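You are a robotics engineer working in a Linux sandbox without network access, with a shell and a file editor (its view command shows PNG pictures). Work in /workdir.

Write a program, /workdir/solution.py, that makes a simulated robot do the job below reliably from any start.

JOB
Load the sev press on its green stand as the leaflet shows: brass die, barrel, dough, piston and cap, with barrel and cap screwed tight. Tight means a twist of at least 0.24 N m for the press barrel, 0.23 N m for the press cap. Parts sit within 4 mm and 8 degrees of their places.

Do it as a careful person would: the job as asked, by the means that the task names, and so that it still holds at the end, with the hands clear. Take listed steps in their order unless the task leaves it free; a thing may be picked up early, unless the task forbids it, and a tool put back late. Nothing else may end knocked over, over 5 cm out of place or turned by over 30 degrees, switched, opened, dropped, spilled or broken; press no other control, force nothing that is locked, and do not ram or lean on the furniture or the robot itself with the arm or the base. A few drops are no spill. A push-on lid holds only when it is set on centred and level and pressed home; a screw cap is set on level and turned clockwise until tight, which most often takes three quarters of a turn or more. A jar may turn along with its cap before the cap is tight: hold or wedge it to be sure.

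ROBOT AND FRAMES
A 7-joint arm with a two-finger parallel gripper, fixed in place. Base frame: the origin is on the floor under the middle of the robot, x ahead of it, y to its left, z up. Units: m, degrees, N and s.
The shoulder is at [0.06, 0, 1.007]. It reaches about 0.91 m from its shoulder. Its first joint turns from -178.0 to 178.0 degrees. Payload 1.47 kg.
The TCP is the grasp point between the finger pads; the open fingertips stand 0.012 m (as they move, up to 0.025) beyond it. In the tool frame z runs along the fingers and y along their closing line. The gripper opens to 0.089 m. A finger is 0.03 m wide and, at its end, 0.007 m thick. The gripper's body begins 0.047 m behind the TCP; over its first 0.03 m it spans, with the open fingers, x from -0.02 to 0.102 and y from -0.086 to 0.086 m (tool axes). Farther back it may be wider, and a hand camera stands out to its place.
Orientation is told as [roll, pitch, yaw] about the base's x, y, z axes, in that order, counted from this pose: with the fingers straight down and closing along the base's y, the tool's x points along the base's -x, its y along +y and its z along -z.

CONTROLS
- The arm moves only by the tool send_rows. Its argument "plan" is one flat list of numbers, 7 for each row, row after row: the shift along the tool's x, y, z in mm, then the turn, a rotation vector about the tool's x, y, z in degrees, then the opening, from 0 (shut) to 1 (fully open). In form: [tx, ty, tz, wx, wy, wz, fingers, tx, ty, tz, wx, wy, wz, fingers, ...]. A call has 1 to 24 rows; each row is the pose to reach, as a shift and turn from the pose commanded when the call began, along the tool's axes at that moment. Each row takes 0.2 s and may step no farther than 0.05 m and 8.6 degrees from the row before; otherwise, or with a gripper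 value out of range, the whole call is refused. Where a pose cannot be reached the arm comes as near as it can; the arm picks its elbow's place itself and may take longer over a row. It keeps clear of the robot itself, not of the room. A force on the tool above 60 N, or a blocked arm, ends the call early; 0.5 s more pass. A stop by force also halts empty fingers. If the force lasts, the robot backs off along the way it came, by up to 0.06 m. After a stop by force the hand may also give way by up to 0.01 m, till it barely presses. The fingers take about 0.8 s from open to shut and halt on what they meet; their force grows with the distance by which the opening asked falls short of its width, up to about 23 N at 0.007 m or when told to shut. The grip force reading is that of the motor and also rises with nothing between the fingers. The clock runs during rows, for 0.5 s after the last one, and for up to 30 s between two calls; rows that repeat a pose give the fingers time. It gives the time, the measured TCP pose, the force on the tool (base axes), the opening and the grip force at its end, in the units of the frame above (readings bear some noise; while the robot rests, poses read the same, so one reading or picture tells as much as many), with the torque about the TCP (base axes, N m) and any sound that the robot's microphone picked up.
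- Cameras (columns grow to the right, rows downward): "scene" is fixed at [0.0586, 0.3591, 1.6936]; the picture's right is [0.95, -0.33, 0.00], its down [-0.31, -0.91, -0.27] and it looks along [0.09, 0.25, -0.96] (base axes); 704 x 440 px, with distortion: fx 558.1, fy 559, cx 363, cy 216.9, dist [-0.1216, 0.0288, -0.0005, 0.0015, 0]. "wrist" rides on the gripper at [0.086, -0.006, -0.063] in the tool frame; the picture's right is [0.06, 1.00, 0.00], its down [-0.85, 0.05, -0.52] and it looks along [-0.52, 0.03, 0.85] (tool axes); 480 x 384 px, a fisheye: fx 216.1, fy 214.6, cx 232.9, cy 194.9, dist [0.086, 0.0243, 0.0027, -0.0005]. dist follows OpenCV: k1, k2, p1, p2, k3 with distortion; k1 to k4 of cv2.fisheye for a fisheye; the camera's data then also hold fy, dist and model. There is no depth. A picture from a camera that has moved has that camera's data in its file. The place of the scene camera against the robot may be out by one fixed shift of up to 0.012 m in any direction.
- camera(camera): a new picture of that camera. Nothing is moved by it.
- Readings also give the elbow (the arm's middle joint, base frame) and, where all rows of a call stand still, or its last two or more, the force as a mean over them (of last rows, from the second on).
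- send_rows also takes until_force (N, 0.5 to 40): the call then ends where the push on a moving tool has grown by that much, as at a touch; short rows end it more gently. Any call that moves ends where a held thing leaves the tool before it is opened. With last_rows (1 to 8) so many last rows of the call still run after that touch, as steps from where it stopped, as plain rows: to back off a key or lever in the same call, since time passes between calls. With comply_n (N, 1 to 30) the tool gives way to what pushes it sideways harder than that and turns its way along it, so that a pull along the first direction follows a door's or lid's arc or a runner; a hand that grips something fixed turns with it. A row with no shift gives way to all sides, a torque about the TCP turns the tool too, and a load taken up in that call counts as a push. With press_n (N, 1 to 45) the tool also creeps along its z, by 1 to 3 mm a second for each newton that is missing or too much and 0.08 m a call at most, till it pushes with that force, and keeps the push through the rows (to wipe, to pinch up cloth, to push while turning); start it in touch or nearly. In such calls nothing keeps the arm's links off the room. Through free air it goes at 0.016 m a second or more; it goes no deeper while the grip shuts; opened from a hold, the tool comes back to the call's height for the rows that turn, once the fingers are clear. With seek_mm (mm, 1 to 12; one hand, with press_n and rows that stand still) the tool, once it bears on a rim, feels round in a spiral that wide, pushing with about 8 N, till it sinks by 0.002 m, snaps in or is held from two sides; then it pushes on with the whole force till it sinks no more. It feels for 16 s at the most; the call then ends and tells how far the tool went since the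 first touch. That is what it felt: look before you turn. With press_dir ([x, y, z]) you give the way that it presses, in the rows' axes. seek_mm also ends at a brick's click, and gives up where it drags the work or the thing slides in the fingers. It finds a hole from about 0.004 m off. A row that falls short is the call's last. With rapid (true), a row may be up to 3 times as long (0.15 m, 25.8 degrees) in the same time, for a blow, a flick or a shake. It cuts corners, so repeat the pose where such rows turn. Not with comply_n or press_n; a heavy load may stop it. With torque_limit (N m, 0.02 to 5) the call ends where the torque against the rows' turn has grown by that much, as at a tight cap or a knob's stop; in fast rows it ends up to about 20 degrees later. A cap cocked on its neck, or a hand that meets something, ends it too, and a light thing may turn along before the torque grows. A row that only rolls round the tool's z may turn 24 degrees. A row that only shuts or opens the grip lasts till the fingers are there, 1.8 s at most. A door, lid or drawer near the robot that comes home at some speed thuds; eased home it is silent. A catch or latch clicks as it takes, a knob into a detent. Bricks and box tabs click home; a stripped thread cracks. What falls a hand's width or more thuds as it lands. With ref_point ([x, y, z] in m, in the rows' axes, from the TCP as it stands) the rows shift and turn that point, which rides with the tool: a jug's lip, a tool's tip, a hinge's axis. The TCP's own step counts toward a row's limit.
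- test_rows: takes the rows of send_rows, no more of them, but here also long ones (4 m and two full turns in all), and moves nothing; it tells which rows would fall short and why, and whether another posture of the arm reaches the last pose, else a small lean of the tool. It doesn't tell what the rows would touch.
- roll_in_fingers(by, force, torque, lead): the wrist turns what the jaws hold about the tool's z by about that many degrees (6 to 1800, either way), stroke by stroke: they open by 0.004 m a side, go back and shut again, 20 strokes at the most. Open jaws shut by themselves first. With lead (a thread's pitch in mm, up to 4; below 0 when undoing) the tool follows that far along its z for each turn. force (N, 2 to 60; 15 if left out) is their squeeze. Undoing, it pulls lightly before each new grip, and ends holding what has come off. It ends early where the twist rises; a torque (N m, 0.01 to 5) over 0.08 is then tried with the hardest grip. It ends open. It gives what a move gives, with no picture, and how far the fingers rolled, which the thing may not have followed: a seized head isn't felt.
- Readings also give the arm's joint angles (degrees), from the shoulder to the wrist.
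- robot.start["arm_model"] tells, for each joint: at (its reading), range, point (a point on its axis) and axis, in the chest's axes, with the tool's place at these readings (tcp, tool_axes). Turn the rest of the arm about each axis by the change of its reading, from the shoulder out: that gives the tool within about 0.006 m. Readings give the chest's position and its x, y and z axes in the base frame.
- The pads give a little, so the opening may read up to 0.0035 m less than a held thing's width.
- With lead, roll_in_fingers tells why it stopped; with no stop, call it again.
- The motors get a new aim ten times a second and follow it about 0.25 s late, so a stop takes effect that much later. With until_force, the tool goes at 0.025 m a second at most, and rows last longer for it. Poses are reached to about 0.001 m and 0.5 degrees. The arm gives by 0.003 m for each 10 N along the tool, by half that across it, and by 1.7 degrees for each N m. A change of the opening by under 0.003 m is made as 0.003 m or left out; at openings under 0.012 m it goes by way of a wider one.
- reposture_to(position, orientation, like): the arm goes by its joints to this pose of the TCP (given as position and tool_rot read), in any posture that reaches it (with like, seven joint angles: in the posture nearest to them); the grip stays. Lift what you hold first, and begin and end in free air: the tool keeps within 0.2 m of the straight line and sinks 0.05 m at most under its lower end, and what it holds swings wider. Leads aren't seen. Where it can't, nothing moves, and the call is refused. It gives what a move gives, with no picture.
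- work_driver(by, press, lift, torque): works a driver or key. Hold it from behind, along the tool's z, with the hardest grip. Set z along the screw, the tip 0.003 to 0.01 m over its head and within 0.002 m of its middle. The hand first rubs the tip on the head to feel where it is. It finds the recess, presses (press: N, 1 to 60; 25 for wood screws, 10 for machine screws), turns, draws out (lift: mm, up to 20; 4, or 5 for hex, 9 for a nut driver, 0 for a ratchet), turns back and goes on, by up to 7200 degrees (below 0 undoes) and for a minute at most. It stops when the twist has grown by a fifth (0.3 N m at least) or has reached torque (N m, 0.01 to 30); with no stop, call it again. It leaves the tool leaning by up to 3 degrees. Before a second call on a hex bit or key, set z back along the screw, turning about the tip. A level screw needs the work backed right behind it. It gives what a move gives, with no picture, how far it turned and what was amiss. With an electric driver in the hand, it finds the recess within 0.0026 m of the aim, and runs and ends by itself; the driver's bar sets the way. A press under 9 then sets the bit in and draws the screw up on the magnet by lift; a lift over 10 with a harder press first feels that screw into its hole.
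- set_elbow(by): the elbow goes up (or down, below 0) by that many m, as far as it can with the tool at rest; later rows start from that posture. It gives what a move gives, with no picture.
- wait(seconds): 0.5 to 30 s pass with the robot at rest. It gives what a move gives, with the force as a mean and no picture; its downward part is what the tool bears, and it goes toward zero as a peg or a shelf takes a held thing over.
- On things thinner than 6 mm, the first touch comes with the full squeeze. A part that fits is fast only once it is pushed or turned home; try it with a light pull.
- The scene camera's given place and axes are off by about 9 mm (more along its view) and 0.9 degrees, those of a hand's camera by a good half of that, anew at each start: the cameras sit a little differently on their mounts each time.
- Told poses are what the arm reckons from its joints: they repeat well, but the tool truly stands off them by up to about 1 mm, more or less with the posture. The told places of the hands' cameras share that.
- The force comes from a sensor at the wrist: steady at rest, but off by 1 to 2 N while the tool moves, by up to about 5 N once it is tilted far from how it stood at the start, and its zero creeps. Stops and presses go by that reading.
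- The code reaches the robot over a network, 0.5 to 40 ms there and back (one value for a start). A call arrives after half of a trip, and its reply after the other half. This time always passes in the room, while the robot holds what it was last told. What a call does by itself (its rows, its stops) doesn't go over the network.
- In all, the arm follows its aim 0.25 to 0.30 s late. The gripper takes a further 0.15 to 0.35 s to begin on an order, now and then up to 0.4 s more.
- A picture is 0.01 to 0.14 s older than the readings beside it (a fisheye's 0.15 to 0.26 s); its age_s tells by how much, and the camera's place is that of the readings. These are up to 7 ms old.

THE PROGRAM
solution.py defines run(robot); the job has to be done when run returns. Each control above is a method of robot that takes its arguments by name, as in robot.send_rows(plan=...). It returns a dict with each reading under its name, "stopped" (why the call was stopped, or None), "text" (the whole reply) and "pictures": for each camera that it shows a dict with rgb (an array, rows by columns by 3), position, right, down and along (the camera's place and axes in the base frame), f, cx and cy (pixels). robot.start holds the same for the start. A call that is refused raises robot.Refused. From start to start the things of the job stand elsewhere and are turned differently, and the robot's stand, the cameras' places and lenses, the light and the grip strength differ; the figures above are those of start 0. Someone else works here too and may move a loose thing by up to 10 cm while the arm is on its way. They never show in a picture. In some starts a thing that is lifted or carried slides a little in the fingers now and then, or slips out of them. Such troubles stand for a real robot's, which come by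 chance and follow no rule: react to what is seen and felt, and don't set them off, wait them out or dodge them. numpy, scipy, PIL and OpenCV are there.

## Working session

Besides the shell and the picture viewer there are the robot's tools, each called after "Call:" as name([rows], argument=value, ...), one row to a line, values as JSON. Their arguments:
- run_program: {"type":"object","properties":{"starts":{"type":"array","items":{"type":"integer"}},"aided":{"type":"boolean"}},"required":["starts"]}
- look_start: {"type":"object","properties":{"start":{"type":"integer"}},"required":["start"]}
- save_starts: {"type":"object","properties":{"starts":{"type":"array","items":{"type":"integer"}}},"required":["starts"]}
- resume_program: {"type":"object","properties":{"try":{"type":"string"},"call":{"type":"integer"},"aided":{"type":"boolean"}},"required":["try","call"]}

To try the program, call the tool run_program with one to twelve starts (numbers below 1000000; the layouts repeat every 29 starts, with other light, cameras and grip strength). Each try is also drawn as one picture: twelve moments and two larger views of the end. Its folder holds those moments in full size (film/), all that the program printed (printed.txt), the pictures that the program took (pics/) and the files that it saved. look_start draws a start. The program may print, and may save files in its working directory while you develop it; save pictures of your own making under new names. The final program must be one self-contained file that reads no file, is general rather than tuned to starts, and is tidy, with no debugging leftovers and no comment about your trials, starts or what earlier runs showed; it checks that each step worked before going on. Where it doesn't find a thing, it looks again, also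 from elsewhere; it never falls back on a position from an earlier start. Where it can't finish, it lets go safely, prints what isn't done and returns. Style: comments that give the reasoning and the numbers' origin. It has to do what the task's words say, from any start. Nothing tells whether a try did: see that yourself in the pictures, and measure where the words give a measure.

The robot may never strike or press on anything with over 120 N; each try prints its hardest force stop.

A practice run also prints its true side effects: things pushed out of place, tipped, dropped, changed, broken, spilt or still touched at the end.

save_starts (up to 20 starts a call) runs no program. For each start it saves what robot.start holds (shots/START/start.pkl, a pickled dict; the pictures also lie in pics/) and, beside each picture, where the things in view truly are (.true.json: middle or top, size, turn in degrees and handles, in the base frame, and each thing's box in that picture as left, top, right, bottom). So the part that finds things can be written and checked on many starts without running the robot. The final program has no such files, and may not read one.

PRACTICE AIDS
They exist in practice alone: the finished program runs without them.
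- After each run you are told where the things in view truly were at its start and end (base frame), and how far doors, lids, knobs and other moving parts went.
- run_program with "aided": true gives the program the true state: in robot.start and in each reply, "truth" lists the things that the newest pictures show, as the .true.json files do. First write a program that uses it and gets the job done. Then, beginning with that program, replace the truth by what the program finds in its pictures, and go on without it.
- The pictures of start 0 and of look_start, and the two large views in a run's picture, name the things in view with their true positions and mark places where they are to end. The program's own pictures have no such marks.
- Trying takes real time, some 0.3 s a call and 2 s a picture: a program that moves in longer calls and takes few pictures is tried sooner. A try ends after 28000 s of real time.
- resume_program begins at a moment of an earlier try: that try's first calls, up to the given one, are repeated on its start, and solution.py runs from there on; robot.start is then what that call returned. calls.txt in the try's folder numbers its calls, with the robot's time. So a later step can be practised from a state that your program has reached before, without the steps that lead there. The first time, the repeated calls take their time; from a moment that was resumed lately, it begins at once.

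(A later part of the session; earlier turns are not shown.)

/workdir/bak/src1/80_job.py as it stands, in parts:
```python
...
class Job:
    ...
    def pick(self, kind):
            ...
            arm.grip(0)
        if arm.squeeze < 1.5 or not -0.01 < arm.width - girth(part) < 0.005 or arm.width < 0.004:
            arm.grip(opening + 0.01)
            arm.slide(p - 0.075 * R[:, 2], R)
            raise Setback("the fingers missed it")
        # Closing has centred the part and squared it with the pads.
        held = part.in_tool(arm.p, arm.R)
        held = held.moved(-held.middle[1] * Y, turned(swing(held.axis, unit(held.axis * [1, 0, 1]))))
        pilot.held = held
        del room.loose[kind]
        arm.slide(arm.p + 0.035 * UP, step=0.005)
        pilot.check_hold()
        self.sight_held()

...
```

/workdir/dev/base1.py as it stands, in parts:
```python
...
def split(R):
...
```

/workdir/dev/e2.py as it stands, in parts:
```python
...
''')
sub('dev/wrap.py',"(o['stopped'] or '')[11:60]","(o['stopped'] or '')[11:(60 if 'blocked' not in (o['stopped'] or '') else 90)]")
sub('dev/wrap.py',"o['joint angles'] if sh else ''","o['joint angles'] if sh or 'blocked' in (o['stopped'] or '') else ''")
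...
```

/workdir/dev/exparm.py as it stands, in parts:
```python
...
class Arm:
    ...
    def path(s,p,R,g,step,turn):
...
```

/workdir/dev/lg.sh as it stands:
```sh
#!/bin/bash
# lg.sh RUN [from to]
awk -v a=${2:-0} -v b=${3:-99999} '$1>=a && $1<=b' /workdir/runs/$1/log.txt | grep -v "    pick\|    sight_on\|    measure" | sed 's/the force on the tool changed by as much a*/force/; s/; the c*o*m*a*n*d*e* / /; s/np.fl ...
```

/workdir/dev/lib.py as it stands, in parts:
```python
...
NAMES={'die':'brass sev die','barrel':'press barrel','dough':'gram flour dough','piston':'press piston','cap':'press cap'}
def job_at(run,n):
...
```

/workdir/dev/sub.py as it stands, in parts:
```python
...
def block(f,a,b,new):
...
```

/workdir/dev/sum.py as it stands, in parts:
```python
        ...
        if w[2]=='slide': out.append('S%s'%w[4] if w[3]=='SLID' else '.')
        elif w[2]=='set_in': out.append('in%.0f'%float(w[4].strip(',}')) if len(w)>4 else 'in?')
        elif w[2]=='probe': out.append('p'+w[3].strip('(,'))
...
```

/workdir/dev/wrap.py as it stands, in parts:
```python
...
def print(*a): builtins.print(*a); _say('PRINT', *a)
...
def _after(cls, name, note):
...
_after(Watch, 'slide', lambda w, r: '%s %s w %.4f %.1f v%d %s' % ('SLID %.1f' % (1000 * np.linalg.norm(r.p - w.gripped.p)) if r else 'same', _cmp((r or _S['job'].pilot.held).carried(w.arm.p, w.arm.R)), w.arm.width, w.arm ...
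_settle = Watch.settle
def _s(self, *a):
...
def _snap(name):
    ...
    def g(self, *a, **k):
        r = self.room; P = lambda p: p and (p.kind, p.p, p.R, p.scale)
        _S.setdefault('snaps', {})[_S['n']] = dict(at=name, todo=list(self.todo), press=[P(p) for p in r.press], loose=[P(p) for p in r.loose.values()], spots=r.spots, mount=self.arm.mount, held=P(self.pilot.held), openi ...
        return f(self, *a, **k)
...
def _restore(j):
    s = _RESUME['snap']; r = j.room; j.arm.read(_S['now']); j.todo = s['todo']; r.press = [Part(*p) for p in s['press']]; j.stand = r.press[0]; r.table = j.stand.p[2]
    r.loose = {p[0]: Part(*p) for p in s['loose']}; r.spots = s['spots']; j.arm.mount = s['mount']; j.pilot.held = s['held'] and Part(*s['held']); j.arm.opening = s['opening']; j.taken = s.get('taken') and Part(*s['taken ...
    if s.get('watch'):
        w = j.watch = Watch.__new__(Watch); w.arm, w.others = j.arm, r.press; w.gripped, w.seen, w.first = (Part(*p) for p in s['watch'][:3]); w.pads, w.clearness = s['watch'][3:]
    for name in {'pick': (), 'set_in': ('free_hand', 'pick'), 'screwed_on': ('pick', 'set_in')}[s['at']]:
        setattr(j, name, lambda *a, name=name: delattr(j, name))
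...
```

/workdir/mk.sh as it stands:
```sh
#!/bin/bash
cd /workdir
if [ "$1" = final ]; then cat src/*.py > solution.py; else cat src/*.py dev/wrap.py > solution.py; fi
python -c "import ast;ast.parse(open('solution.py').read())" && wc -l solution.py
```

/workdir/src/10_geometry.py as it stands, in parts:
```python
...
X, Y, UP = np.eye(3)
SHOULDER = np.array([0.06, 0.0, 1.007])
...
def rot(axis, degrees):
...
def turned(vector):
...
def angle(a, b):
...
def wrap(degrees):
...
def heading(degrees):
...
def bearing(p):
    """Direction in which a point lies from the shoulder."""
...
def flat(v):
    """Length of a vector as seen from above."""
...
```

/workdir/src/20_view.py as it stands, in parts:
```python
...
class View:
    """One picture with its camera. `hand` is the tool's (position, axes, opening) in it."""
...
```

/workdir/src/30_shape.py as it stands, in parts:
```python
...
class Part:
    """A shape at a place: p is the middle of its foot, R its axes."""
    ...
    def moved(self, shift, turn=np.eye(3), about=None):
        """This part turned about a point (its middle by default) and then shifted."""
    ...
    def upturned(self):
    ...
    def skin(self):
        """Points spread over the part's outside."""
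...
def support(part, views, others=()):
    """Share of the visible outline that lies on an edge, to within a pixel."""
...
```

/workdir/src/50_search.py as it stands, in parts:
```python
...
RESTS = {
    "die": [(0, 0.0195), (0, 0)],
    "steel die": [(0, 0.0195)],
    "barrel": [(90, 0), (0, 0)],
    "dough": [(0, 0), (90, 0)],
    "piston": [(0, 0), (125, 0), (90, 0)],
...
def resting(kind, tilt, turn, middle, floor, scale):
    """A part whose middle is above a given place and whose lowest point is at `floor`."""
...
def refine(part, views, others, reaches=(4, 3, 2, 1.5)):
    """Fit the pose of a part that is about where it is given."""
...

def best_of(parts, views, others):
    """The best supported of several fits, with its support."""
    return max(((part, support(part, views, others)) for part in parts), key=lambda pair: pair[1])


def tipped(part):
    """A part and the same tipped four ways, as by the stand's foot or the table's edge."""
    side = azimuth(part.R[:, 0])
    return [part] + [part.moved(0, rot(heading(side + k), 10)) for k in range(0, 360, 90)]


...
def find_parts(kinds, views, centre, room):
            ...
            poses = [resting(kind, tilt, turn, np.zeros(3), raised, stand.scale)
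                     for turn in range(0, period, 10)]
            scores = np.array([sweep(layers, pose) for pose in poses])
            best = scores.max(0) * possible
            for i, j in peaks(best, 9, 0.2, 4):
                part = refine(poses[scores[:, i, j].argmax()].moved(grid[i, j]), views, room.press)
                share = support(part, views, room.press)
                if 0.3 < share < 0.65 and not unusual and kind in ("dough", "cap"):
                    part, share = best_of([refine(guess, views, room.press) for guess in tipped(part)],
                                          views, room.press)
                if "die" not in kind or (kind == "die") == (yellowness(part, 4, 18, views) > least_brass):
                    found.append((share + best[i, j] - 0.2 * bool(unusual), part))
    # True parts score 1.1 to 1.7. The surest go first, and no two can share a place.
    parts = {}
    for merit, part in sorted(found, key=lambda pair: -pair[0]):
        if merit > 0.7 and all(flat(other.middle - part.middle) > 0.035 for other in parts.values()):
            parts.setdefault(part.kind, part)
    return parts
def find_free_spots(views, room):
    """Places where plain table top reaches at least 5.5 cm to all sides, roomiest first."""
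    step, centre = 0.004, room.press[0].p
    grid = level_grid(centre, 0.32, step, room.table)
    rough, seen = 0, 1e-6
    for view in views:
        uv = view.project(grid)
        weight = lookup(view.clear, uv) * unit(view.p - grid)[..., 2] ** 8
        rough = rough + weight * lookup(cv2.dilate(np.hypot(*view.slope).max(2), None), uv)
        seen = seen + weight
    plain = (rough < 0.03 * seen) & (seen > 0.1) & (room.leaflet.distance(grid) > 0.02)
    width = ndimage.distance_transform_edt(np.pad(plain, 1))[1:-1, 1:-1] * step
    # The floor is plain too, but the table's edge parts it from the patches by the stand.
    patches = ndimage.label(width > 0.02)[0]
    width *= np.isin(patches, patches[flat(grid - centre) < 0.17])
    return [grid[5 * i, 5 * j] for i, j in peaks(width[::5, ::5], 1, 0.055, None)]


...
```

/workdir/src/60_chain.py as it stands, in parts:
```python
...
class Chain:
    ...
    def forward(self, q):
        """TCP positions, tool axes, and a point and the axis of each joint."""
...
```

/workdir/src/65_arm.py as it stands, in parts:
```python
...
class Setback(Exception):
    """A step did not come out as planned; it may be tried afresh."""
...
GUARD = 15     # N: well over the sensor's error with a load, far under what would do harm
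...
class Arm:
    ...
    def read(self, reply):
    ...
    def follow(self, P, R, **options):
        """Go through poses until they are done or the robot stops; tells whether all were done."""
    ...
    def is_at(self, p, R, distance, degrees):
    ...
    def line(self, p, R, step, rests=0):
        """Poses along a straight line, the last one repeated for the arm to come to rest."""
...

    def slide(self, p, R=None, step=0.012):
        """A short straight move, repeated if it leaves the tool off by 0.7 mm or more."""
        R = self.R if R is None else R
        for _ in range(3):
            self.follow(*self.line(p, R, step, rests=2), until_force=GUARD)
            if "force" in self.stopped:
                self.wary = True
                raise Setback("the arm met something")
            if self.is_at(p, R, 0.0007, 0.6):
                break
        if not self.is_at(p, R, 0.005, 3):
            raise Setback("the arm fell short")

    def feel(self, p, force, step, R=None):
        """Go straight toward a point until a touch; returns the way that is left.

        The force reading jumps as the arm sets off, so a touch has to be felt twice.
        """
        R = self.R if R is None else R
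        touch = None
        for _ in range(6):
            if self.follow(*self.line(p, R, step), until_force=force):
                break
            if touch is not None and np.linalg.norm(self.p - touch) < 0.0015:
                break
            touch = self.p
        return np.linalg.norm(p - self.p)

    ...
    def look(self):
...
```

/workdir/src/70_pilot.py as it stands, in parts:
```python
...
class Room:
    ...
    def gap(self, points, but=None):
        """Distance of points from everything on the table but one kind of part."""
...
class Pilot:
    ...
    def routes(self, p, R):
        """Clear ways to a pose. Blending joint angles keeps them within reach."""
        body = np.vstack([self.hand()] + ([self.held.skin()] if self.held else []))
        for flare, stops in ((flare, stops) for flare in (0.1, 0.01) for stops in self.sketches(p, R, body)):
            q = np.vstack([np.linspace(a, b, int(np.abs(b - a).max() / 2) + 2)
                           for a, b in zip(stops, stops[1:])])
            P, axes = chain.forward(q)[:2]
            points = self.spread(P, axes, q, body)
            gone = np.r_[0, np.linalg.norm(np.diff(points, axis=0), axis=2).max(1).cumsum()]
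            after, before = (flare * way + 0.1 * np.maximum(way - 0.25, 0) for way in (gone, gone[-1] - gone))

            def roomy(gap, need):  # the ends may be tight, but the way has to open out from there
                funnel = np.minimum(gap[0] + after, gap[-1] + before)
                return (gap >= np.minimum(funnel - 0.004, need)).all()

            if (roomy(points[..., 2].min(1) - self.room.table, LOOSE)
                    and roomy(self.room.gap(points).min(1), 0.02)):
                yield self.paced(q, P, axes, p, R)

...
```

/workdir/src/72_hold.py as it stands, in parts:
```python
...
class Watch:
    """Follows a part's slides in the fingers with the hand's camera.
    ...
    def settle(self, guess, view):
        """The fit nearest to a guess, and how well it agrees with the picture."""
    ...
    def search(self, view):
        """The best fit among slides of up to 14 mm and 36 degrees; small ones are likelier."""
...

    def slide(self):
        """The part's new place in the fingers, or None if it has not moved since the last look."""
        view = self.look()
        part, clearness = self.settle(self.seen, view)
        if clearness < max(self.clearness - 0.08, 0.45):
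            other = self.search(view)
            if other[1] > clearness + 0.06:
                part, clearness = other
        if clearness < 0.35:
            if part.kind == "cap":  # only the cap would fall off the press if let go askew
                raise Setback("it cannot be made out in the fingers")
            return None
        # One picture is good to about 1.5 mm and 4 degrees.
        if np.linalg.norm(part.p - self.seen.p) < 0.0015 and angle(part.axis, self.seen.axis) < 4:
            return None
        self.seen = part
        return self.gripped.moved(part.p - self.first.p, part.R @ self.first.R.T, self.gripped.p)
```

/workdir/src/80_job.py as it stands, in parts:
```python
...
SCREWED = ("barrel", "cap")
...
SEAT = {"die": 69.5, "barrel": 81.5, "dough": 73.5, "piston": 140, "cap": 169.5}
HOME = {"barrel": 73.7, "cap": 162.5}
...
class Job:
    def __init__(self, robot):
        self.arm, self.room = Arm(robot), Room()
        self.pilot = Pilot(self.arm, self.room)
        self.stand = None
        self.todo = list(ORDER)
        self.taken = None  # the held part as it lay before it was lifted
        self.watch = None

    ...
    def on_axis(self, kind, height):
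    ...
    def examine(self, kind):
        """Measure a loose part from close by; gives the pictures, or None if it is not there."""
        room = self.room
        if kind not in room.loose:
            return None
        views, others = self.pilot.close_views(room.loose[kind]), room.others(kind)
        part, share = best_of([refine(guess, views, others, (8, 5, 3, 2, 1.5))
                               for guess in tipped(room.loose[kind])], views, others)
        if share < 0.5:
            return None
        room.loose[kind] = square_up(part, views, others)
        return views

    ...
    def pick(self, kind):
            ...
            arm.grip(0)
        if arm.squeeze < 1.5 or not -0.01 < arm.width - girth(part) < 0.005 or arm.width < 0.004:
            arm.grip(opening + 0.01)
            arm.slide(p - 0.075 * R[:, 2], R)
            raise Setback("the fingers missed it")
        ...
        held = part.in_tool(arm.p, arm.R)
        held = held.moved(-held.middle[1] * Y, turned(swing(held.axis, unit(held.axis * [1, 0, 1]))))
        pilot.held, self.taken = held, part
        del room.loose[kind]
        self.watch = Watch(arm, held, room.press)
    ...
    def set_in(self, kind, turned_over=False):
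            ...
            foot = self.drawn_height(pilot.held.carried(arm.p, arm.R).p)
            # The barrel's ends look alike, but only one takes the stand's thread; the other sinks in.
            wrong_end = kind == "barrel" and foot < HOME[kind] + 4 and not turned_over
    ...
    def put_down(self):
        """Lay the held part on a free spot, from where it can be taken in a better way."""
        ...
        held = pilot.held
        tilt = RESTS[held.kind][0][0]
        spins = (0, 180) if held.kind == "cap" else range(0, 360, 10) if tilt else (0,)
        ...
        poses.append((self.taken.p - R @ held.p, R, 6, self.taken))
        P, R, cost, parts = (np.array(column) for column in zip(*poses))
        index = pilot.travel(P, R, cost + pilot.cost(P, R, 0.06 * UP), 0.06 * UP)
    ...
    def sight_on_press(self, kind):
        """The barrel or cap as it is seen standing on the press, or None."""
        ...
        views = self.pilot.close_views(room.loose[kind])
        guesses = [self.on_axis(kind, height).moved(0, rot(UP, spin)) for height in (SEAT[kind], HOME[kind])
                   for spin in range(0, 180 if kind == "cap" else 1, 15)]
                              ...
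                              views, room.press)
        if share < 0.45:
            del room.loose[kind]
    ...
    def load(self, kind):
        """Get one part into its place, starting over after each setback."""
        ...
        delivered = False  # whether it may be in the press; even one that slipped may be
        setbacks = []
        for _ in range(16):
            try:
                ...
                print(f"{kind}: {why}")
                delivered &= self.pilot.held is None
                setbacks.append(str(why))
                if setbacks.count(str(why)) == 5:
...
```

```bash
cd /workdir && python - <<'E'
import sys; sys.path.insert(0,'dev'); from sub import *
sub('70','            P, axes = chain.forward(q)[:2]\n','            P, axes = self.arm.chain.forward(q)[:2]\n')
# tolerant retreats
block('65','    def slide(self','    def feel(self','''    def ease(self, p, R=None, step=0.012):
        """A short straight move that ends at a bump; at the edge of reach it may fall short."""
        self.follow(*self.line(p, self.R if R is None else R, step, rests=2), until_force=GUARD)
        if "force" in self.stopped:
            self.wary = True
            raise Setback("the arm met something")

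    def slide(self, p, R, step=0.012):
        """The same, repeated if it leaves the tool off by 0.7 mm or more."""
        for _ in range(3):
            self.ease(p, R, step)
            if self.is_at(p, R, 0.0007, 0.6):
                break
        if not self.is_at(p, R, 0.005, 3):
            raise Setback("the arm fell short")

''')
E
grep -n "arm.slide" src/*.py; grep -n "fell" runs/029_start28/log.txt; dev/lg.sh 029_start28 412 421
```

```text
src/70_pilot.py:155:        arm.slide(p, R)
src/80_job.py:167:            arm.slide(p - 0.075 * R[:, 2], R)
src/80_job.py:171:            arm.slide(p, R)
src/80_job.py:178:            arm.slide(p - 0.075 * R[:, 2], R)
src/80_job.py:186:        arm.slide(arm.p + 0.035 * UP, step=0.005)
src/80_job.py:189:            arm.slide(arm.p + under * heading(azimuth(part.middle - self.stand.p)), step=0.005)
src/80_job.py:238:            arm.slide(above - (HOVER - 0.008) * UP, R)
src/80_job.py:247:            arm.slide(above, R, step=0.005)
src/80_job.py:256:        arm.slide(arm.p + way_out if kind in SCREWED else at_height(arm.p, above[2]), R, step=0.008)
src/80_job.py:276:        arm.slide(P[index] + 0.015 * UP, R[index])
src/80_job.py:281:        arm.slide(arm.p + 0.06 * UP)
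src/80_job.py:298:        arm.slide(P[index], R[index])
src/80_job.py:304:        arm.slide(P[index], R[index])
src/80_job.py:318:        arm.slide(p + 0.02 * UP)
src/80_job.py:390:        arm.slide(P[index, 0], R[index, 0])
src/80_job.py:415:        arm.slide(arm.p - 0.035 * arm.R[:, 2])
95:419  738 PRINT cap: the arm fell short
416 734 tighten {'twists': [-0.05, 0.08, 0.12, 0.21, 0.25, 0.29, 0.3, 0.32, 0.34, 0.38, 0.42], 'zero': -0.01}
416 734 tighten 0.43 
417 736 stop ['row 3 (row 3: the arm is stretched; short by 0.013 m and 0.0 degrees)'] [0.2227, 0.6487, 1.0256] F [-0.8, -0.4, 0.5] Tz -0.01 w 0.0884 
418 737 stop ['row 1 (row 1: the arm is stretched; short by 0.005 m and 0.0 degrees)'] [0.2224, 0.6483, 1.027] F [-0.5, -0.6, 0.3] Tz -0.01 w 0.0884 0
419 738 stop ['row 1 (row 1: the arm is stretched; short by 0.009 m and 0.0 degrees)'] [0.2222, 0.6478, 1.0297] F [-0.4, -0.4, 0.2] Tz -0.01 w 0.0884 
419 738 PRINT cap: the arm fell short
```

```bash
cd /workdir && python - <<'E'
import sys; sys.path.insert(0,'dev'); from sub import *
block('65','    def ease(self','    def feel(self','''    def ease(self, p, R=None, step=0.012):
        """A short straight move as far as the arm reaches, repeated while it is off by 0.7 mm."""
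        R = self.R if R is None else R
        for _ in range(3):
            self.follow(*self.line(p, R, step, rests=2), until_force=GUARD)
            if "force" in self.stopped:
                self.wary = True
                raise Setback("the arm met something")
            if self.is_at(p, R, 0.0007, 0.6):
                break

    def slide(self, p, R, step=0.012):
        """The same, to a pose that has to be reached."""
        self.ease(p, R, step)
        if not self.is_at(p, R, 0.005, 3):
            raise Setback("the arm fell short")

''')
f='src/80_job.py'; L=open(f).read().split('\n')
for n in (167,178,186,189,256,281,318,415): L[n-1]=L[n-1].replace('arm.slide','arm.ease')
open(f,'w').write('\n'.join(L))

# free spots within reach
sub('50','''    width *= np.isin(patches, patches[flat(grid - centre) < 0.17])
''','''    width *= np.isin(patches, patches[flat(grid - centre) < 0.17]) & (flat(grid - SHOULDER) < 0.71)
''')
sub('50','"""Places where plain table top reaches at least 5.5 cm to all sides, roomiest first."""','"""Places in reach with at least 5.5 cm of plain table top to all sides, roomiest first."""')

sub('80','''        self.taken = None  # the held part as it lay before it was lifted
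''','''        self.taken = []  # the part in hand as it lay each time before it was lifted
''')
sub('80','''        pilot.held, self.taken = held, part
''','''        pilot.held = held
        self.taken.append(part)
''')
sub('80','''        setbacks = []
''','''        setbacks, self.taken = [], []
''')
block('80','''        tilt = RESTS[held.kind][0][0]''','''        P, R, cost, parts =''','''        places = []
        for spot, turn in itertools.product(room.spots[:25], range(0, 360, 20)):
            part = resting(held.kind, RESTS[held.kind][0][0], turn, spot, room.table, held.scale)
            if room.gap(part.skin()).min() > 0.015:
                # Mid-reach and crosswise, the hand can later lean toward either end.
                cost = 5 * abs(flat(spot - SHOULDER) - 0.55) + 0.5 * abs(part.axis @ heading(bearing(spot)))
                places.append((part, cost))
        for part in self.taken:  # failing those, it goes back to where it has been
            cost = 5 + 30 * (part.middle[2] - room.table)
            places += [(part, cost), (part.upturned(), cost)] if held.kind == "barrel" else [(part, cost)]
        poses = []
        for part, cost in places:
            spins = np.radians([0, 180] if held.kind == "cap" else np.arange(0, 360, 10))
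            R = turned(spins[:, None] * part.axis) @ part.R @ held.R.T
            R = R[np.argmin(R[:, 2, 2].round(2))]  # the fingers point down as steeply as can be
            poses.append((part.p - R @ held.p, R, cost + 8 * (R[2, 2] > -0.55), part))
''')

block('80','''        guesses = [self.on_axis(kind, height).moved''','''        if share < 0.45:''','''        spins = range(0, 180 if kind == "cap" else 1, 15)
        upright = [self.on_axis(kind, height).moved(0, rot(UP, spin))
                   for height in (SEAT[kind], HOME[kind]) for spin in spins]
        part, share = best_fit(upright, views, room.press, (6, 4, 3, 2, 1.5))
        if share < 0.55:  # it may lean; among so many guesses some fit fairly well by chance
            leaning = [guess.moved(0, rot(heading(side), lean)) for guess in upright[:len(spins)]
                       for lean in (8, 16, 24) for side in range(0, 360, 45)]
            other = best_fit(tipped(best_fit(leaning, views, room.press)[0]), views, room.press)
            if other[1] > max(share + 0.08, 0.55):
                part, share = other
''')
block('50','def best_of(','def tipped','''def best_fit(guesses, views, others, reaches=(8, 5, 3, 2, 1.5)):
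    """The best supported of the fits from several guesses, with its support."""
    parts = (refine(guess, views, others, reaches) for guess in guesses)
    return max(((part, support(part, views, others)) for part in parts), key=lambda pair: pair[1])


''')
sub('50','''best_of([refine(guess, views, room.press) for guess in tipped(part)],
                                          views, room.press)''','''best_fit(tipped(part), views, room.press, (4, 3, 2, 1.5))''')
sub('80','''best_of([refine(guess, views, others, (8, 5, 3, 2, 1.5))
                               for guess in tipped(room.loose[kind])], views, others)''','''best_fit(tipped(room.loose[kind]), views, others)''')
sub('dev/wrap.py','taken=P(self.taken)','taken=[P(p) for p in self.taken]')
sub('dev/wrap.py',"j.taken = s.get('taken') and Part(*s['taken'])","j.taken = [Part(*p) for p in s['taken']]")
E
grep -n best_of src/*; cat > dev/t44.py <<'E'
from lib import *
# sight_on_press offline over all logged sightings
import re
for d in sorted(glob.glob('runs/02[3-9]*')):
    run=d.split('/')[1]
    if not os.path.exists(d+'/snaps.pkl'): continue
    sn=pickle.load(open(d+'/snaps.pkl','rb')); raw=pickle.load(open(d+'/views.pkl','rb')); out=[]
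    for l in open(d+'/log.txt'):
        m=re.match(r' *(\d+) +\d+ sight_on_press .* v(\d+)',l)
        if not m: continue
        n,i=map(int,m.groups()); k=max(x for x in sn if x<=n); j=job_at(run,k); kind=j.todo[0]
        vs=[]
        for c in raw[i-1:i+1]:
            c=dict(c); c['rgb']=cv2.imdecode(c['rgb'],1); vs.append(View(c,(c['tp'],c['tR'],c['w']),j.arm.mount))
        j.pilot.close_views=lambda p: vs
        sh=[]; bf=best_fit
        import lib
        def g(*a): r=bf(*a); sh.append('%.2f'%r[1]); return r
        lib.best_fit=g; t0=time.time(); p=j.sight_on_press(kind); lib.best_fit=bf
        t=[t for t in raw[i]['truth'] or [] if t['name']==NAMES[kind]]
        on=t and flat(np.array(t[0]['centre'])-j.stand.p)<0.03
        out.append('%s:%s%s%s'%(kind[0],'/'.join(sh),'' if p else ' NONE','' if on else '(off)')+(' tilt%.0f/%s %.0fs'%(angle(p.axis,UP),t and t[0]['tilt'],time.time()-t0) if p and len(sh)>1 else ''))
    print(run,*out,flush=True)
E
python dev/t44.py
```

```text
023_start11 b:0.60 c:0.69 c:0.70
023_start12 b:0.69 b:0.70 c:0.79 c:0.79
023_start13 b:0.64 c:0.77 c:0.73
023_start14 b:0.66(off) b:0.66(off) c:0.65(off) c:0.70(off)
023_start15 b:0.65 c:0.65 c:0.65
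023_start17 b:0.78 c:0.73 c:0.67
023_start5 b:0.69 c:0.35/0.36/0.36 NONE(off)
023_start6 b:0.49/0.57/0.56 tilt1/0 1s c:0.54/0.60/0.60 tilt0/0 16s c:0.60
024_start18 b:0.65 b:0.77 c:0.77 c:0.75
024_start19 b:0.64 c:0.75 c:0.77
024_start20 b:0.41/0.38/0.38 NONE(off) b:0.62 b:0.71 c:0.71 c:0.71
024_start21 b:0.68 c:0.71 c:0.68
024_start22 b:0.76 b:0.70 c:0.72 c:0.68
024_start23 b:0.75 c:0.67 c:0.66
024_start5 b:0.68 c:0.73 c:0.77
025_start24 b:0.66(off) c:0.73(off) c:0.77(off)
025_start25 b:0.73 c:0.69 c:0.63
025_start26 b:0.64 c:0.70 c:0.73
025_start27 b:0.68 c:0.71 c:0.75
025_start28 b:0.40/0.40/0.42 NONE(off) b:0.70 b:0.31/0.36/0.37 NONE(off)
025_start29 b:0.39/0.38/0.40 NONE(off) b:0.66 b:0.66 c:0.70 c:0.75
025_start31 b:0.75 c:0.78 c:0.66
025_start36 b:0.71 c:0.36/0.37/0.35 NONE(off) c:0.81 c:0.76
025_start45 b:0.61 c:0.74 c:0.73
029_start12
029_start18 b:0.36/0.65/0.71 tilt17/17 1s
029_start28 b:0.73 b:0.68 c:0.79 c:0.76 c:0.77
029_start30 b:0.65 c:0.74 c:0.75
029_start32 b:0.67 c:0.65 c:0.69
029_start33 b:0.68
029_start35 b:0.64 c:0.75 c:0.73
029_start37 b:0.70 c:0.73 c:0.68
029_start38 b:0.57 c:0.65 c:0.68
029_start39 b:0.67(off) c:0.68(off) c:0.78(off)
```

```bash
cd /workdir && python - <<'E'
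import sys; sys.path.insert(0,'dev'); from sub import *
sub('80','if other[1] > max(share + 0.08, 0.55):','if other[1] > 0.55:')
block('72','    def slide(self):','        if clearness < 0.35:','''    def sight(self):
        """Where the part now seems to be in the fingers, and how clearly it shows there."""
        view = self.look()
        part, clearness = self.settle(self.seen, view)
        if clearness < max(self.clearness - 0.08, 0.45):
            other = self.search(view)
            if other[1] > clearness + 0.06:
                return other
        return part, clearness

    def askew(self):
        """Whether the part has plainly slid since the last look, too far to be let go."""
        part, clearness = self.sight()
        return clearness > 0.45 and (np.linalg.norm(part.p - self.seen.p) > 0.004
                                     or angle(part.axis, self.seen.axis) > 6)

    def slide(self):
        """The part's new place in the fingers, or None if it has not moved since the last look."""
        part, clearness = self.sight()
''')
block('80','''            # The barrel's ends look alike''','''            arm.slide(above, R, step=0.005)''','''            askew = kind in SCREWED and self.watch.askew()
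            # The barrel's ends look alike, but only one takes the stand's thread; the other sinks in.
            wrong_end = kind == "barrel" and foot < HOME[kind] + 4 and not (askew or turned_over)
            beside = kind == "cap" and foot < HOME[kind] + 1.5
            if foot < enough and not (askew or wrong_end or beside):
                break
''')
sub('80','''                delivered &= self.pilot.held is None
''','''                lost = bool(self.taken) and kind not in self.room.loose
                delivered = (delivered or lost) and self.pilot.held is None
''')
sub('dev/wrap.py','''_settle = Watch.settle''','''_after(Watch, 'askew', lambda w, r: '%s %s v%d %s' % (r, _S.pop('sight', ''), len(_S['views']) - 1, _S.pop('fit', '')))
_sight = Watch.sight
def _g(w):
    r = _sight(w); _S['sight'] = 'd %.1f a %.1f' % (1000 * np.linalg.norm(r[0].p - w.seen.p), angle(r[0].axis, w.seen.axis)); return r
Watch.sight = _g
_settle = Watch.settle''')
sub('dev/sum.py','''        elif w[2]=='set_in':''','''        elif w[2]=='askew': out.append(('ASKEW' if w[3]=='True' else 'a')+w[5]+'/'+w[7])
        elif w[2]=='set_in':''')
E
./mk.sh; cat > dev/t45.py <<'E'
from lib import *
def tr(P,R,cost,back=0):
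    i=cost.argmin(); t0=time.time(); ws=list(itertools.islice(j.pilot.routes((P+back)[i],R[i]),2)); print('finite',np.isfinite(cost).sum(),len(cost),cost.min(),[len(w[0]) for w in ws],time.time()-t0); raise Setback('x')
j=job_at('029_start33',290); j.pilot.travel=tr
try: j.sight_on_press('cap')
except Setback: pass
j=job_at('029_start12',103); j.pilot.travel=tr; j.taken=[Part(*pickle.load(open('runs/029_start12/snaps.pkl','rb'))[103]['taken'])]
try: j.put_down()
except Setback: pass
E
python dev/t45.py
```

```text
1808 solution.py
finite 166 180 1.8136688313625073 [18, 23] 0.20451974868774414
finite 2 452 6.002492159774567 [31, 33] 0.0983431339263916
```

Call:
run_program(starts=[12,18,33,40,41,42,44,46,47,48], aided=true)

```text
start 12: the program ran to its end; ended at 842 s after 484 calls; force stops 0; side effects: none; picture: runs/030_start12/film.png
truly, at the start (base frame, m): brass sev die middle [0.216, 0.681, 0.775], turned -140.0 degrees; gram flour dough middle [0.329, 0.523, 0.787], turned 6.0 degrees; press piston middle [0.037, 0.661, 0.77], turned 34.0 degrees; press barrel middle [0.192, 0.443, 0.78], turned 32.0 degrees; press cap middle [0.182, 0.54, 0.773], turned -68.0 degrees; steel gathiya die middle [0.156, 0.624, 0.775], turned 43.0 degrees; die rest middle [0.188, 0.654, 0.764], turned -47.0 degrees; dough saucer middle [0.346, 0.405, 0.758], turned 91.0 degrees
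truly, at the end (base frame, m): press barrel middle [0.319, 0.622, 0.878], turned -29.0 degrees; press cap middle [0.319, 0.622, 0.965], turned -131.0 degrees; dough saucer middle [0.346, 0.405, 0.758], turned 91.0 degrees; steel gathiya die middle [0.156, 0.624, 0.775], turned 43.0 degrees; die rest middle [0.188, 0.654, 0.764], turned -47.0 degrees
truly, parts that move: teal mailer right lid wing turns from 90 (shut) to 0 (open) degrees: 0 at the start, 0 to 0 on the way, 0 at the end; teal mailer tuck flap turns from 90 (shut) to 0 (open) degrees: -0 at the start, -0 to -0 on the way, -0 at the end; teal mailer right back ear turns from 90 (shut) to 0 (open) degrees: 0 at the start, 0 to 0 on the way, 0 at the end; teal mailer lid turns from 90 (shut) to 0 (open) degrees: -0 at the start, -0 to -0 on the way, -0 at the end; teal mailer right inner wall turns from 90 (shut) to 0 (open) degrees: 0 at the start, 0 to 0 on the way, 0 at the end; teal mailer right wall top turns from 90 (shut) to 0 (open) degrees: 0 at the start, 0 to 0 on the way, 0 at the end; teal mailer right outer wall turns from 90 (shut) to 0 (open) degrees: -0 at the start, -0 to -0 on the way, -0 at the end
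die: done
barrel: no clear way was found
barrel: done
dough: it slipped out of the fingers
dough: done
piston: it slipped out of the fingers
piston: done
cap: done

start 18: the program ran to its end; ended at 780 s after 442 calls; force stops 0; side effects: none; picture: runs/030_start18/film.png
truly, at the start (base frame, m): brass sev die middle [0.482, 0.299, 0.76], turned -3.0 degrees; gram flour dough middle [0.627, 0.36, 0.772], turned 123.0 degrees; press piston middle [0.675, 0.292, 0.754], turned -96.0 degrees; press barrel middle [0.591, 0.1, 0.765], turned 111.0 degrees; press cap middle [0.611, 0.496, 0.757], turned 115.0 degrees; steel gathiya die middle [0.393, 0.311, 0.76], turned -6.0 degrees; die rest middle [0.436, 0.307, 0.748], turned -96.0 degrees; dough saucer middle [0.467, 0.171, 0.741], turned -28.0 degrees
truly, at the end (base frame, m): press barrel middle [0.577, 0.255, 0.869], turned 3.0 degrees; press cap middle [0.577, 0.255, 0.96], turned -81.0 degrees; dough saucer middle [0.467, 0.171, 0.741], turned -28.0 degrees; steel gathiya die middle [0.393, 0.311, 0.76], turned -6.0 degrees; die rest middle [0.436, 0.307, 0.748], turned -96.0 degrees
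truly, parts that move: teal mailer right inner wall turns from 90 (shut) to 0 (open) degrees: 0 at the start, 0 to 0 on the way, 0 at the end; teal mailer right wall top turns from 90 (shut) to 0 (open) degrees: 0 at the start, 0 to 0 on the way, 0 at the end; teal mailer right front ear turns from 90 (shut) to 0 (open) degrees: -0 at the start, -0 to -0 on the way, -0 at the end; teal mailer right outer wall turns from 90 (shut) to 0 (open) degrees: -0 at the start, -0 to -0 on the way, -0 at the end; teal mailer right back ear turns from 90 (shut) to 0 (open) degrees: 0 at the start, 0 to 0 on the way, 0 at the end; teal mailer right lid wing turns from 90 (shut) to 0 (open) degrees: 0 at the start, 0 to 0 on the way, 0 at the end
die: done
barrel: it has been moved
barrel: done
dough: it slipped out of the fingers
dough: done
piston: done
cap: done

start 33: the program ran to its end; ended at 734 s after 406 calls; force stops 0; side effects: none; picture: runs/030_start33/film.png
truly, at the start (base frame, m): brass sev die middle [0.74, 0.128, 0.77], turned -157.0 degrees; gram flour dough middle [0.394, -0.087, 0.78], turned 76.0 degrees; press piston middle [0.492, 0.052, 0.762], turned 77.0 degrees; press barrel middle [0.596, -0.113, 0.773], turned -120.0 degrees; press cap middle [0.716, -0.014, 0.765], turned 124.0 degrees; dough saucer middle [0.494, -0.092, 0.75], turned 6.0 degrees; steel gathiya die middle [0.652, 0.146, 0.77], turned -14.0 degrees
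truly, at the end (base frame, m): press barrel middle [0.634, 0.05, 0.875], turned 54.0 degrees; press cap middle [0.634, 0.05, 0.965], turned -20.0 degrees; dough saucer middle [0.494, -0.092, 0.75], turned 6.0 degrees; steel gathiya die middle [0.652, 0.146, 0.77], turned -14.0 degrees; die rest middle [0.694, 0.135, 0.757], turned -104.0 degrees
truly, parts that move: teal mailer right lid wing turns from 90 (shut) to 0 (open) degrees: 0 at the start, 0 to 0 on the way, 0 at the end; teal mailer tuck flap turns from 90 (shut) to 0 (open) degrees: -0 at the start, -0 to -0 on the way, -0 at the end; teal mailer right inner wall turns from 90 (shut) to 0 (open) degrees: 0 at the start, 0 to 0 on the way, 0 at the end; teal mailer right back ear turns from 90 (shut) to 0 (open) degrees: 0 at the start, 0 to 0 on the way, 0 at the end
die: done
barrel: done
dough: it slipped out of the fingers
dough: done
piston: done
cap: done

start 40: the program ran to its end; ended at 731 s after 427 calls; force stops 0; side effects: none; picture: runs/030_start40/film.png
truly, at the start (base frame, m): brass sev die middle [0.244, 0.665, 0.762], turned 55.0 degrees; gram flour dough middle [0.457, 0.397, 0.775], turned -44.0 degrees; press piston middle [0.497, 0.473, 0.756], turned -89.0 degrees; press barrel middle [0.56, 0.511, 0.767], turned -34.0 degrees; press cap middle [0.304, 0.4, 0.759], turned -47.0 degrees; dough saucer middle [0.36, 0.298, 0.744], turned -12.0 degrees
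truly, at the end (base frame, m): press barrel middle [0.41, 0.525, 0.872], turned 143.0 degrees; press cap middle [0.41, 0.525, 0.963], turned -125.0 degrees; dough saucer middle [0.36, 0.298, 0.744], turned -12.0 degrees; steel gathiya die middle [0.172, 0.594, 0.762], turned 45.0 degrees
truly, parts that move: teal mailer right inner wall turns from 90 (shut) to 0 (open) degrees: 0 at the start, 0 to 0 on the way, 0 at the end; teal mailer right front ear turns from 90 (shut) to 0 (open) degrees: -0 at the start, -0 to -0 on the way, -0 at the end; teal mailer right wall top turns from 90 (shut) to 0 (open) degrees: 0 at the start, 0 to 0 on the way, 0 at the end; teal mailer right outer wall turns from 90 (shut) to 0 (open) degrees: -0 at the start, -0 to -0 on the way, -0 at the end; teal mailer front wall turns from 90 (shut) to 0 (open) degrees: 0 at the start, 0 to 0 on the way, 0 at the end; teal mailer right back ear turns from 90 (shut) to 0 (open) degrees: 0 at the start, 0 to 0 on the way, 0 at the end
die: it slipped out of the fingers
die: the fingers missed it
die: done
barrel: done
dough: done
piston: done
cap: done

start 41: the program ran to its end; ended at 717 s after 406 calls; force stops 0; side effects: none; picture: runs/030_start41/film.png
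truly, at the start (base frame, m): brass sev die middle [0.216, 0.681, 0.775], turned -140.0 degrees; gram flour dough middle [0.329, 0.523, 0.787], turned 6.0 degrees; press piston middle [0.037, 0.661, 0.77], turned 34.0 degrees; press barrel middle [0.192, 0.443, 0.78], turned 32.0 degrees; press cap middle [0.178, 0.538, 0.773], turned -69.0 degrees; dough saucer middle [0.346, 0.405, 0.758], turned 91.0 degrees; steel gathiya die middle [0.156, 0.624, 0.775], turned 43.0 degrees; die rest middle [0.188, 0.654, 0.764], turned -47.0 degrees
truly, at the end (base frame, m): press barrel middle [0.319, 0.622, 0.878], turned -29.0 degrees; press cap middle [0.319, 0.622, 0.965], turned -118.0 degrees; dough saucer middle [0.346, 0.405, 0.758], turned 91.0 degrees; steel gathiya die middle [0.156, 0.624, 0.775], turned 43.0 degrees; die rest middle [0.188, 0.654, 0.764], turned -47.0 degrees
truly, parts that move: teal mailer right lid wing turns from 90 (shut) to 0 (open) degrees: 0 at the start, 0 to 0 on the way, 0 at the end; teal mailer tuck flap turns from 90 (shut) to 0 (open) degrees: -0 at the start, -0 to -0 on the way, -0 at the end; teal mailer right back ear turns from 90 (shut) to 0 (open) degrees: 0 at the start, 0 to 0 on the way, 0 at the end; teal mailer lid turns from 90 (shut) to 0 (open) degrees: -0 at the start, -0 to -0 on the way, -0 at the end; teal mailer right inner wall turns from 90 (shut) to 0 (open) degrees: 0 at the start, 0 to 0 on the way, 0 at the end; teal mailer right wall top turns from 90 (shut) to 0 (open) degrees: 0 at the start, 0 to 0 on the way, 0 at the end; teal mailer right outer wall turns from 90 (shut) to 0 (open) degrees: -0 at the start, -0 to -0 on the way, -0 at the end
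die: done
barrel: no clear way was found
barrel: done
dough: done
piston: done
cap: done

start 42: the program ran to its end; ended at 663 s after 380 calls; force stops 0; side effects: none; picture: runs/030_start42/film.png
truly, at the start (base frame, m): brass sev die middle [0.371, 0.702, 0.768], turned -132.0 degrees; gram flour dough middle [0.372, 0.619, 0.776], turned -168.0 degrees; press piston middle [0.295, 0.336, 0.759], turned 125.0 degrees; press barrel middle [0.319, 0.522, 0.769], turned -92.0 degrees; press cap middle [0.516, 0.401, 0.762], turned 85.0 degrees; peanut chikki bar middle [0.193, 0.693, 0.753], turned -37.0 degrees; steel gathiya die middle [0.295, 0.65, 0.768], turned 37.0 degrees; dough saucer middle [0.388, 0.34, 0.749], turned 96.0 degrees
truly, at the end (base frame, m): press barrel middle [0.407, 0.496, 0.861], turned 57.0 degrees; press cap middle [0.407, 0.496, 0.941], turned 2.0 degrees; dough saucer middle [0.388, 0.34, 0.749], turned 96.0 degrees
truly, parts that move: teal mailer right inner wall turns from 90 (shut) to 0 (open) degrees: 0 at the start, 0 to 0 on the way, 0 at the end; teal mailer right wall top turns from 90 (shut) to 0 (open) degrees: 0 at the start, 0 to 0 on the way, 0 at the end; teal mailer right outer wall turns from 90 (shut) to 0 (open) degrees: -0 at the start, -0 to -0 on the way, -0 at the end; teal mailer right front ear turns from 90 (shut) to 0 (open) degrees: -0 at the start, -0 to -0 on the way, -0 at the end; teal mailer right back ear turns from 90 (shut) to 0 (open) degrees: 0 at the start, 0 to 0 on the way, 0 at the end
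die: done
barrel: done
dough: done
piston: done
cap: done

start 44: the program ran to its end; ended at 785 s after 444 calls; force stops 0; side effects: none; picture: runs/030_start44/film.png
truly, at the start (base frame, m): brass sev die middle [0.735, 0.252, 0.769], turned 176.0 degrees; gram flour dough middle [0.615, 0.062, 0.782], turned -156.0 degrees; press piston middle [0.648, -0.083, 0.762], turned -38.0 degrees; press barrel middle [0.742, -0.028, 0.772], turned -37.0 degrees; press cap middle [0.781, 0.136, 0.765], turned 168.0 degrees; dough saucer middle [0.5, -0.01, 0.75], turned -20.0 degrees
truly, at the end (base frame, m): press barrel middle [0.682, 0.106, 0.871], turned -36.0 degrees; press cap middle [0.682, 0.106, 0.958], turned 14.0 degrees; dough saucer middle [0.5, -0.01, 0.75], turned -20.0 degrees; steel gathiya die middle [0.64, 0.259, 0.769], turned -5.0 degrees; die rest middle [0.687, 0.255, 0.756], turned -95.0 degrees
truly, parts that move: teal mailer right inner wall turns from 90 (shut) to 0 (open) degrees: 0 at the start, 0 to 0 on the way, 0 at the end; teal mailer right wall top turns from 90 (shut) to 0 (open) degrees: 0 at the start, 0 to 0 on the way, 0 at the end; teal mailer right outer wall turns from 90 (shut) to 0 (open) degrees: -0 at the start, -0 to -0 on the way, -0 at the end; teal mailer right front ear turns from 90 (shut) to 0 (open) degrees: -0 at the start, -0 to -0 on the way, -0 at the end; teal mailer right back ear turns from 90 (shut) to 0 (open) degrees: 0 at the start, 0 to 0 on the way, 0 at the end
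die: done
barrel: done
dough: it slipped out of the fingers
dough: done
piston: the fingers missed it
piston: done
cap: done

start 46: the program ran to its end; ended at 615 s after 354 calls; force stops 0; side effects: none; picture: runs/030_start46/film.png
truly, at the start (base frame, m): brass sev die middle [0.515, 0.417, 0.762], turned 19.0 degrees; gram flour dough middle [0.358, 0.415, 0.776], turned 163.0 degrees; press piston middle [0.436, 0.153, 0.757], turned 106.0 degrees; press barrel middle [0.537, 0.12, 0.769], turned -32.0 degrees; press cap middle [0.41, 0.251, 0.761], turned 168.0 degrees; steel gathiya die middle [0.433, 0.381, 0.762], turned 25.0 degrees; die rest middle [0.474, 0.401, 0.751], turned -65.0 degrees; teal mailer right inner wall middle [0.37, 0.699, 0.742], turned to 0.0 degrees (shut 90.0, open 0.0); peanut chikki bar middle [0.492, 0.529, 0.75], turned -89.0 degrees
truly, at the end (base frame, m): press barrel middle [0.556, 0.21, 0.873], turned 99.0 degrees; press cap middle [0.556, 0.21, 0.964], turned 118.0 degrees; dough saucer middle [0.461, 0.041, 0.745], turned 154.0 degrees; steel gathiya die middle [0.433, 0.381, 0.762], turned 25.0 degrees; die rest middle [0.474, 0.401, 0.751], turned -65.0 degrees
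truly, parts that move: teal mailer right inner wall turns from 90 (shut) to 0 (open) degrees: 0 at the start, 0 to 0 on the way, 0 at the end; teal mailer right lid wing turns from 90 (shut) to 0 (open) degrees: 0 at the start, 0 to 0 on the way, 0 at the end; teal mailer right back ear turns from 90 (shut) to 0 (open) degrees: 0 at the start, 0 to 0 on the way, 0 at the end; teal mailer right wall top turns from 90 (shut) to 0 (open) degrees: 0 at the start, 0 to 0 on the way, 0 at the end; teal mailer right outer wall turns from 90 (shut) to 0 (open) degrees: -0 at the start, -0 to -0 on the way, -0 at the end; teal mailer tuck flap turns from 90 (shut) to 0 (open) degrees: -0 at the start, -0 to -0 on the way, -0 at the end; teal mailer lid turns from 90 (shut) to 0 (open) degrees: -0 at the start, -0 to -0 on the way, -0 at the end; teal mailer right front ear turns from 90 (shut) to 0 (open) degrees: -0 at the start, -0 to -0 on the way, -0 at the end
die: done
barrel: done
dough: done
piston: done
cap: done

start 47: the program ran to its end; ended at 757 s after 431 calls; force stops 0; side effects: none; picture: runs/030_start47/film.png
truly, at the start (base frame, m): brass sev die middle [0.482, 0.299, 0.76], turned -3.0 degrees; gram flour dough middle [0.627, 0.36, 0.772], turned 123.0 degrees; press piston middle [0.675, 0.292, 0.754], turned -96.0 degrees; press barrel middle [0.591, 0.1, 0.765], turned 111.0 degrees; press cap middle [0.614, 0.498, 0.757], turned 115.0 degrees; dough saucer middle [0.467, 0.171, 0.741], turned -28.0 degrees
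truly, at the end (base frame, m): press barrel middle [0.577, 0.255, 0.869], turned 11.0 degrees; press cap middle [0.577, 0.255, 0.96], turned 55.0 degrees; dough saucer middle [0.467, 0.171, 0.741], turned -28.0 degrees; steel gathiya die middle [0.393, 0.311, 0.76], turned -6.0 degrees; die rest middle [0.436, 0.307, 0.748], turned -96.0 degrees
truly, parts that move: teal mailer right inner wall turns from 90 (shut) to 0 (open) degrees: 0 at the start, 0 to 0 on the way, 0 at the end; teal mailer right wall top turns from 90 (shut) to 0 (open) degrees: 0 at the start, 0 to 0 on the way, 0 at the end; teal mailer right front ear turns from 90 (shut) to 0 (open) degrees: -0 at the start, -0 to -0 on the way, -0 at the end; teal mailer right outer wall turns from 90 (shut) to 0 (open) degrees: -0 at the start, -0 to -0 on the way, -0 at the end; teal mailer right back ear turns from 90 (shut) to 0 (open) degrees: 0 at the start, 0 to 0 on the way, 0 at the end; teal mailer right lid wing turns from 90 (shut) to 0 (open) degrees: 0 at the start, 0 to 0 on the way, 0 at the end
die: done
barrel: done
dough: done
piston: the fingers missed it
piston: done
cap: done

start 48: the program ran to its end; ended at 655 s after 376 calls; force stops 0; side effects: none; picture: runs/030_start48/film.png
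truly, at the start (base frame, m): brass sev die middle [0.123, 0.672, 0.761], turned 33.0 degrees; gram flour dough middle [0.299, 0.704, 0.772], turned -19.0 degrees; press piston middle [0.351, 0.551, 0.756], turned -83.0 degrees; press barrel middle [0.1, 0.399, 0.765], turned -85.0 degrees; press cap middle [0.08, 0.519, 0.758], turned 127.0 degrees; steel gathiya die middle [0.039, 0.632, 0.761], turned 24.0 degrees; die rest middle [0.083, 0.651, 0.75], turned -66.0 degrees; peanut chikki bar middle [-0.01, 0.793, 0.75], turned -35.0 degrees; teal mailer right inner wall middle [-0.146, 0.802, 0.742], turned to 0.0 degrees (shut 90.0, open 0.0)
truly, at the end (base frame, m): press barrel middle [0.261, 0.556, 0.858], turned -14.0 degrees; press cap middle [0.261, 0.556, 0.939], turned 124.0 degrees; dough saucer middle [0.264, 0.397, 0.745], turned 56.0 degrees; steel gathiya die middle [0.039, 0.632, 0.761], turned 24.0 degrees
truly, parts that move: teal mailer right inner wall turns from 90 (shut) to 0 (open) degrees: 0 at the start, 0 to 0 on the way, 0 at the end; teal mailer right wall top turns from 90 (shut) to 0 (open) degrees: 0 at the start, 0 to 0 on the way, 0 at the end; teal mailer right back ear turns from 90 (shut) to 0 (open) degrees: 0 at the start, 0 to 0 on the way, 0 at the end; teal mailer right outer wall turns from 90 (shut) to 0 (open) degrees: -0 at the start, -0 to -0 on the way, -0 at the end; teal mailer right lid wing turns from 90 (shut) to 0 (open) degrees: 0 at the start, 0 to 0 on the way, 0 at the end; teal mailer right front ear turns from 90 (shut) to 0 (open) degrees: -0 at the start, -0 to -0 on the way, -0 at the end
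die: done
barrel: done
dough: done
piston: done
cap: done
```

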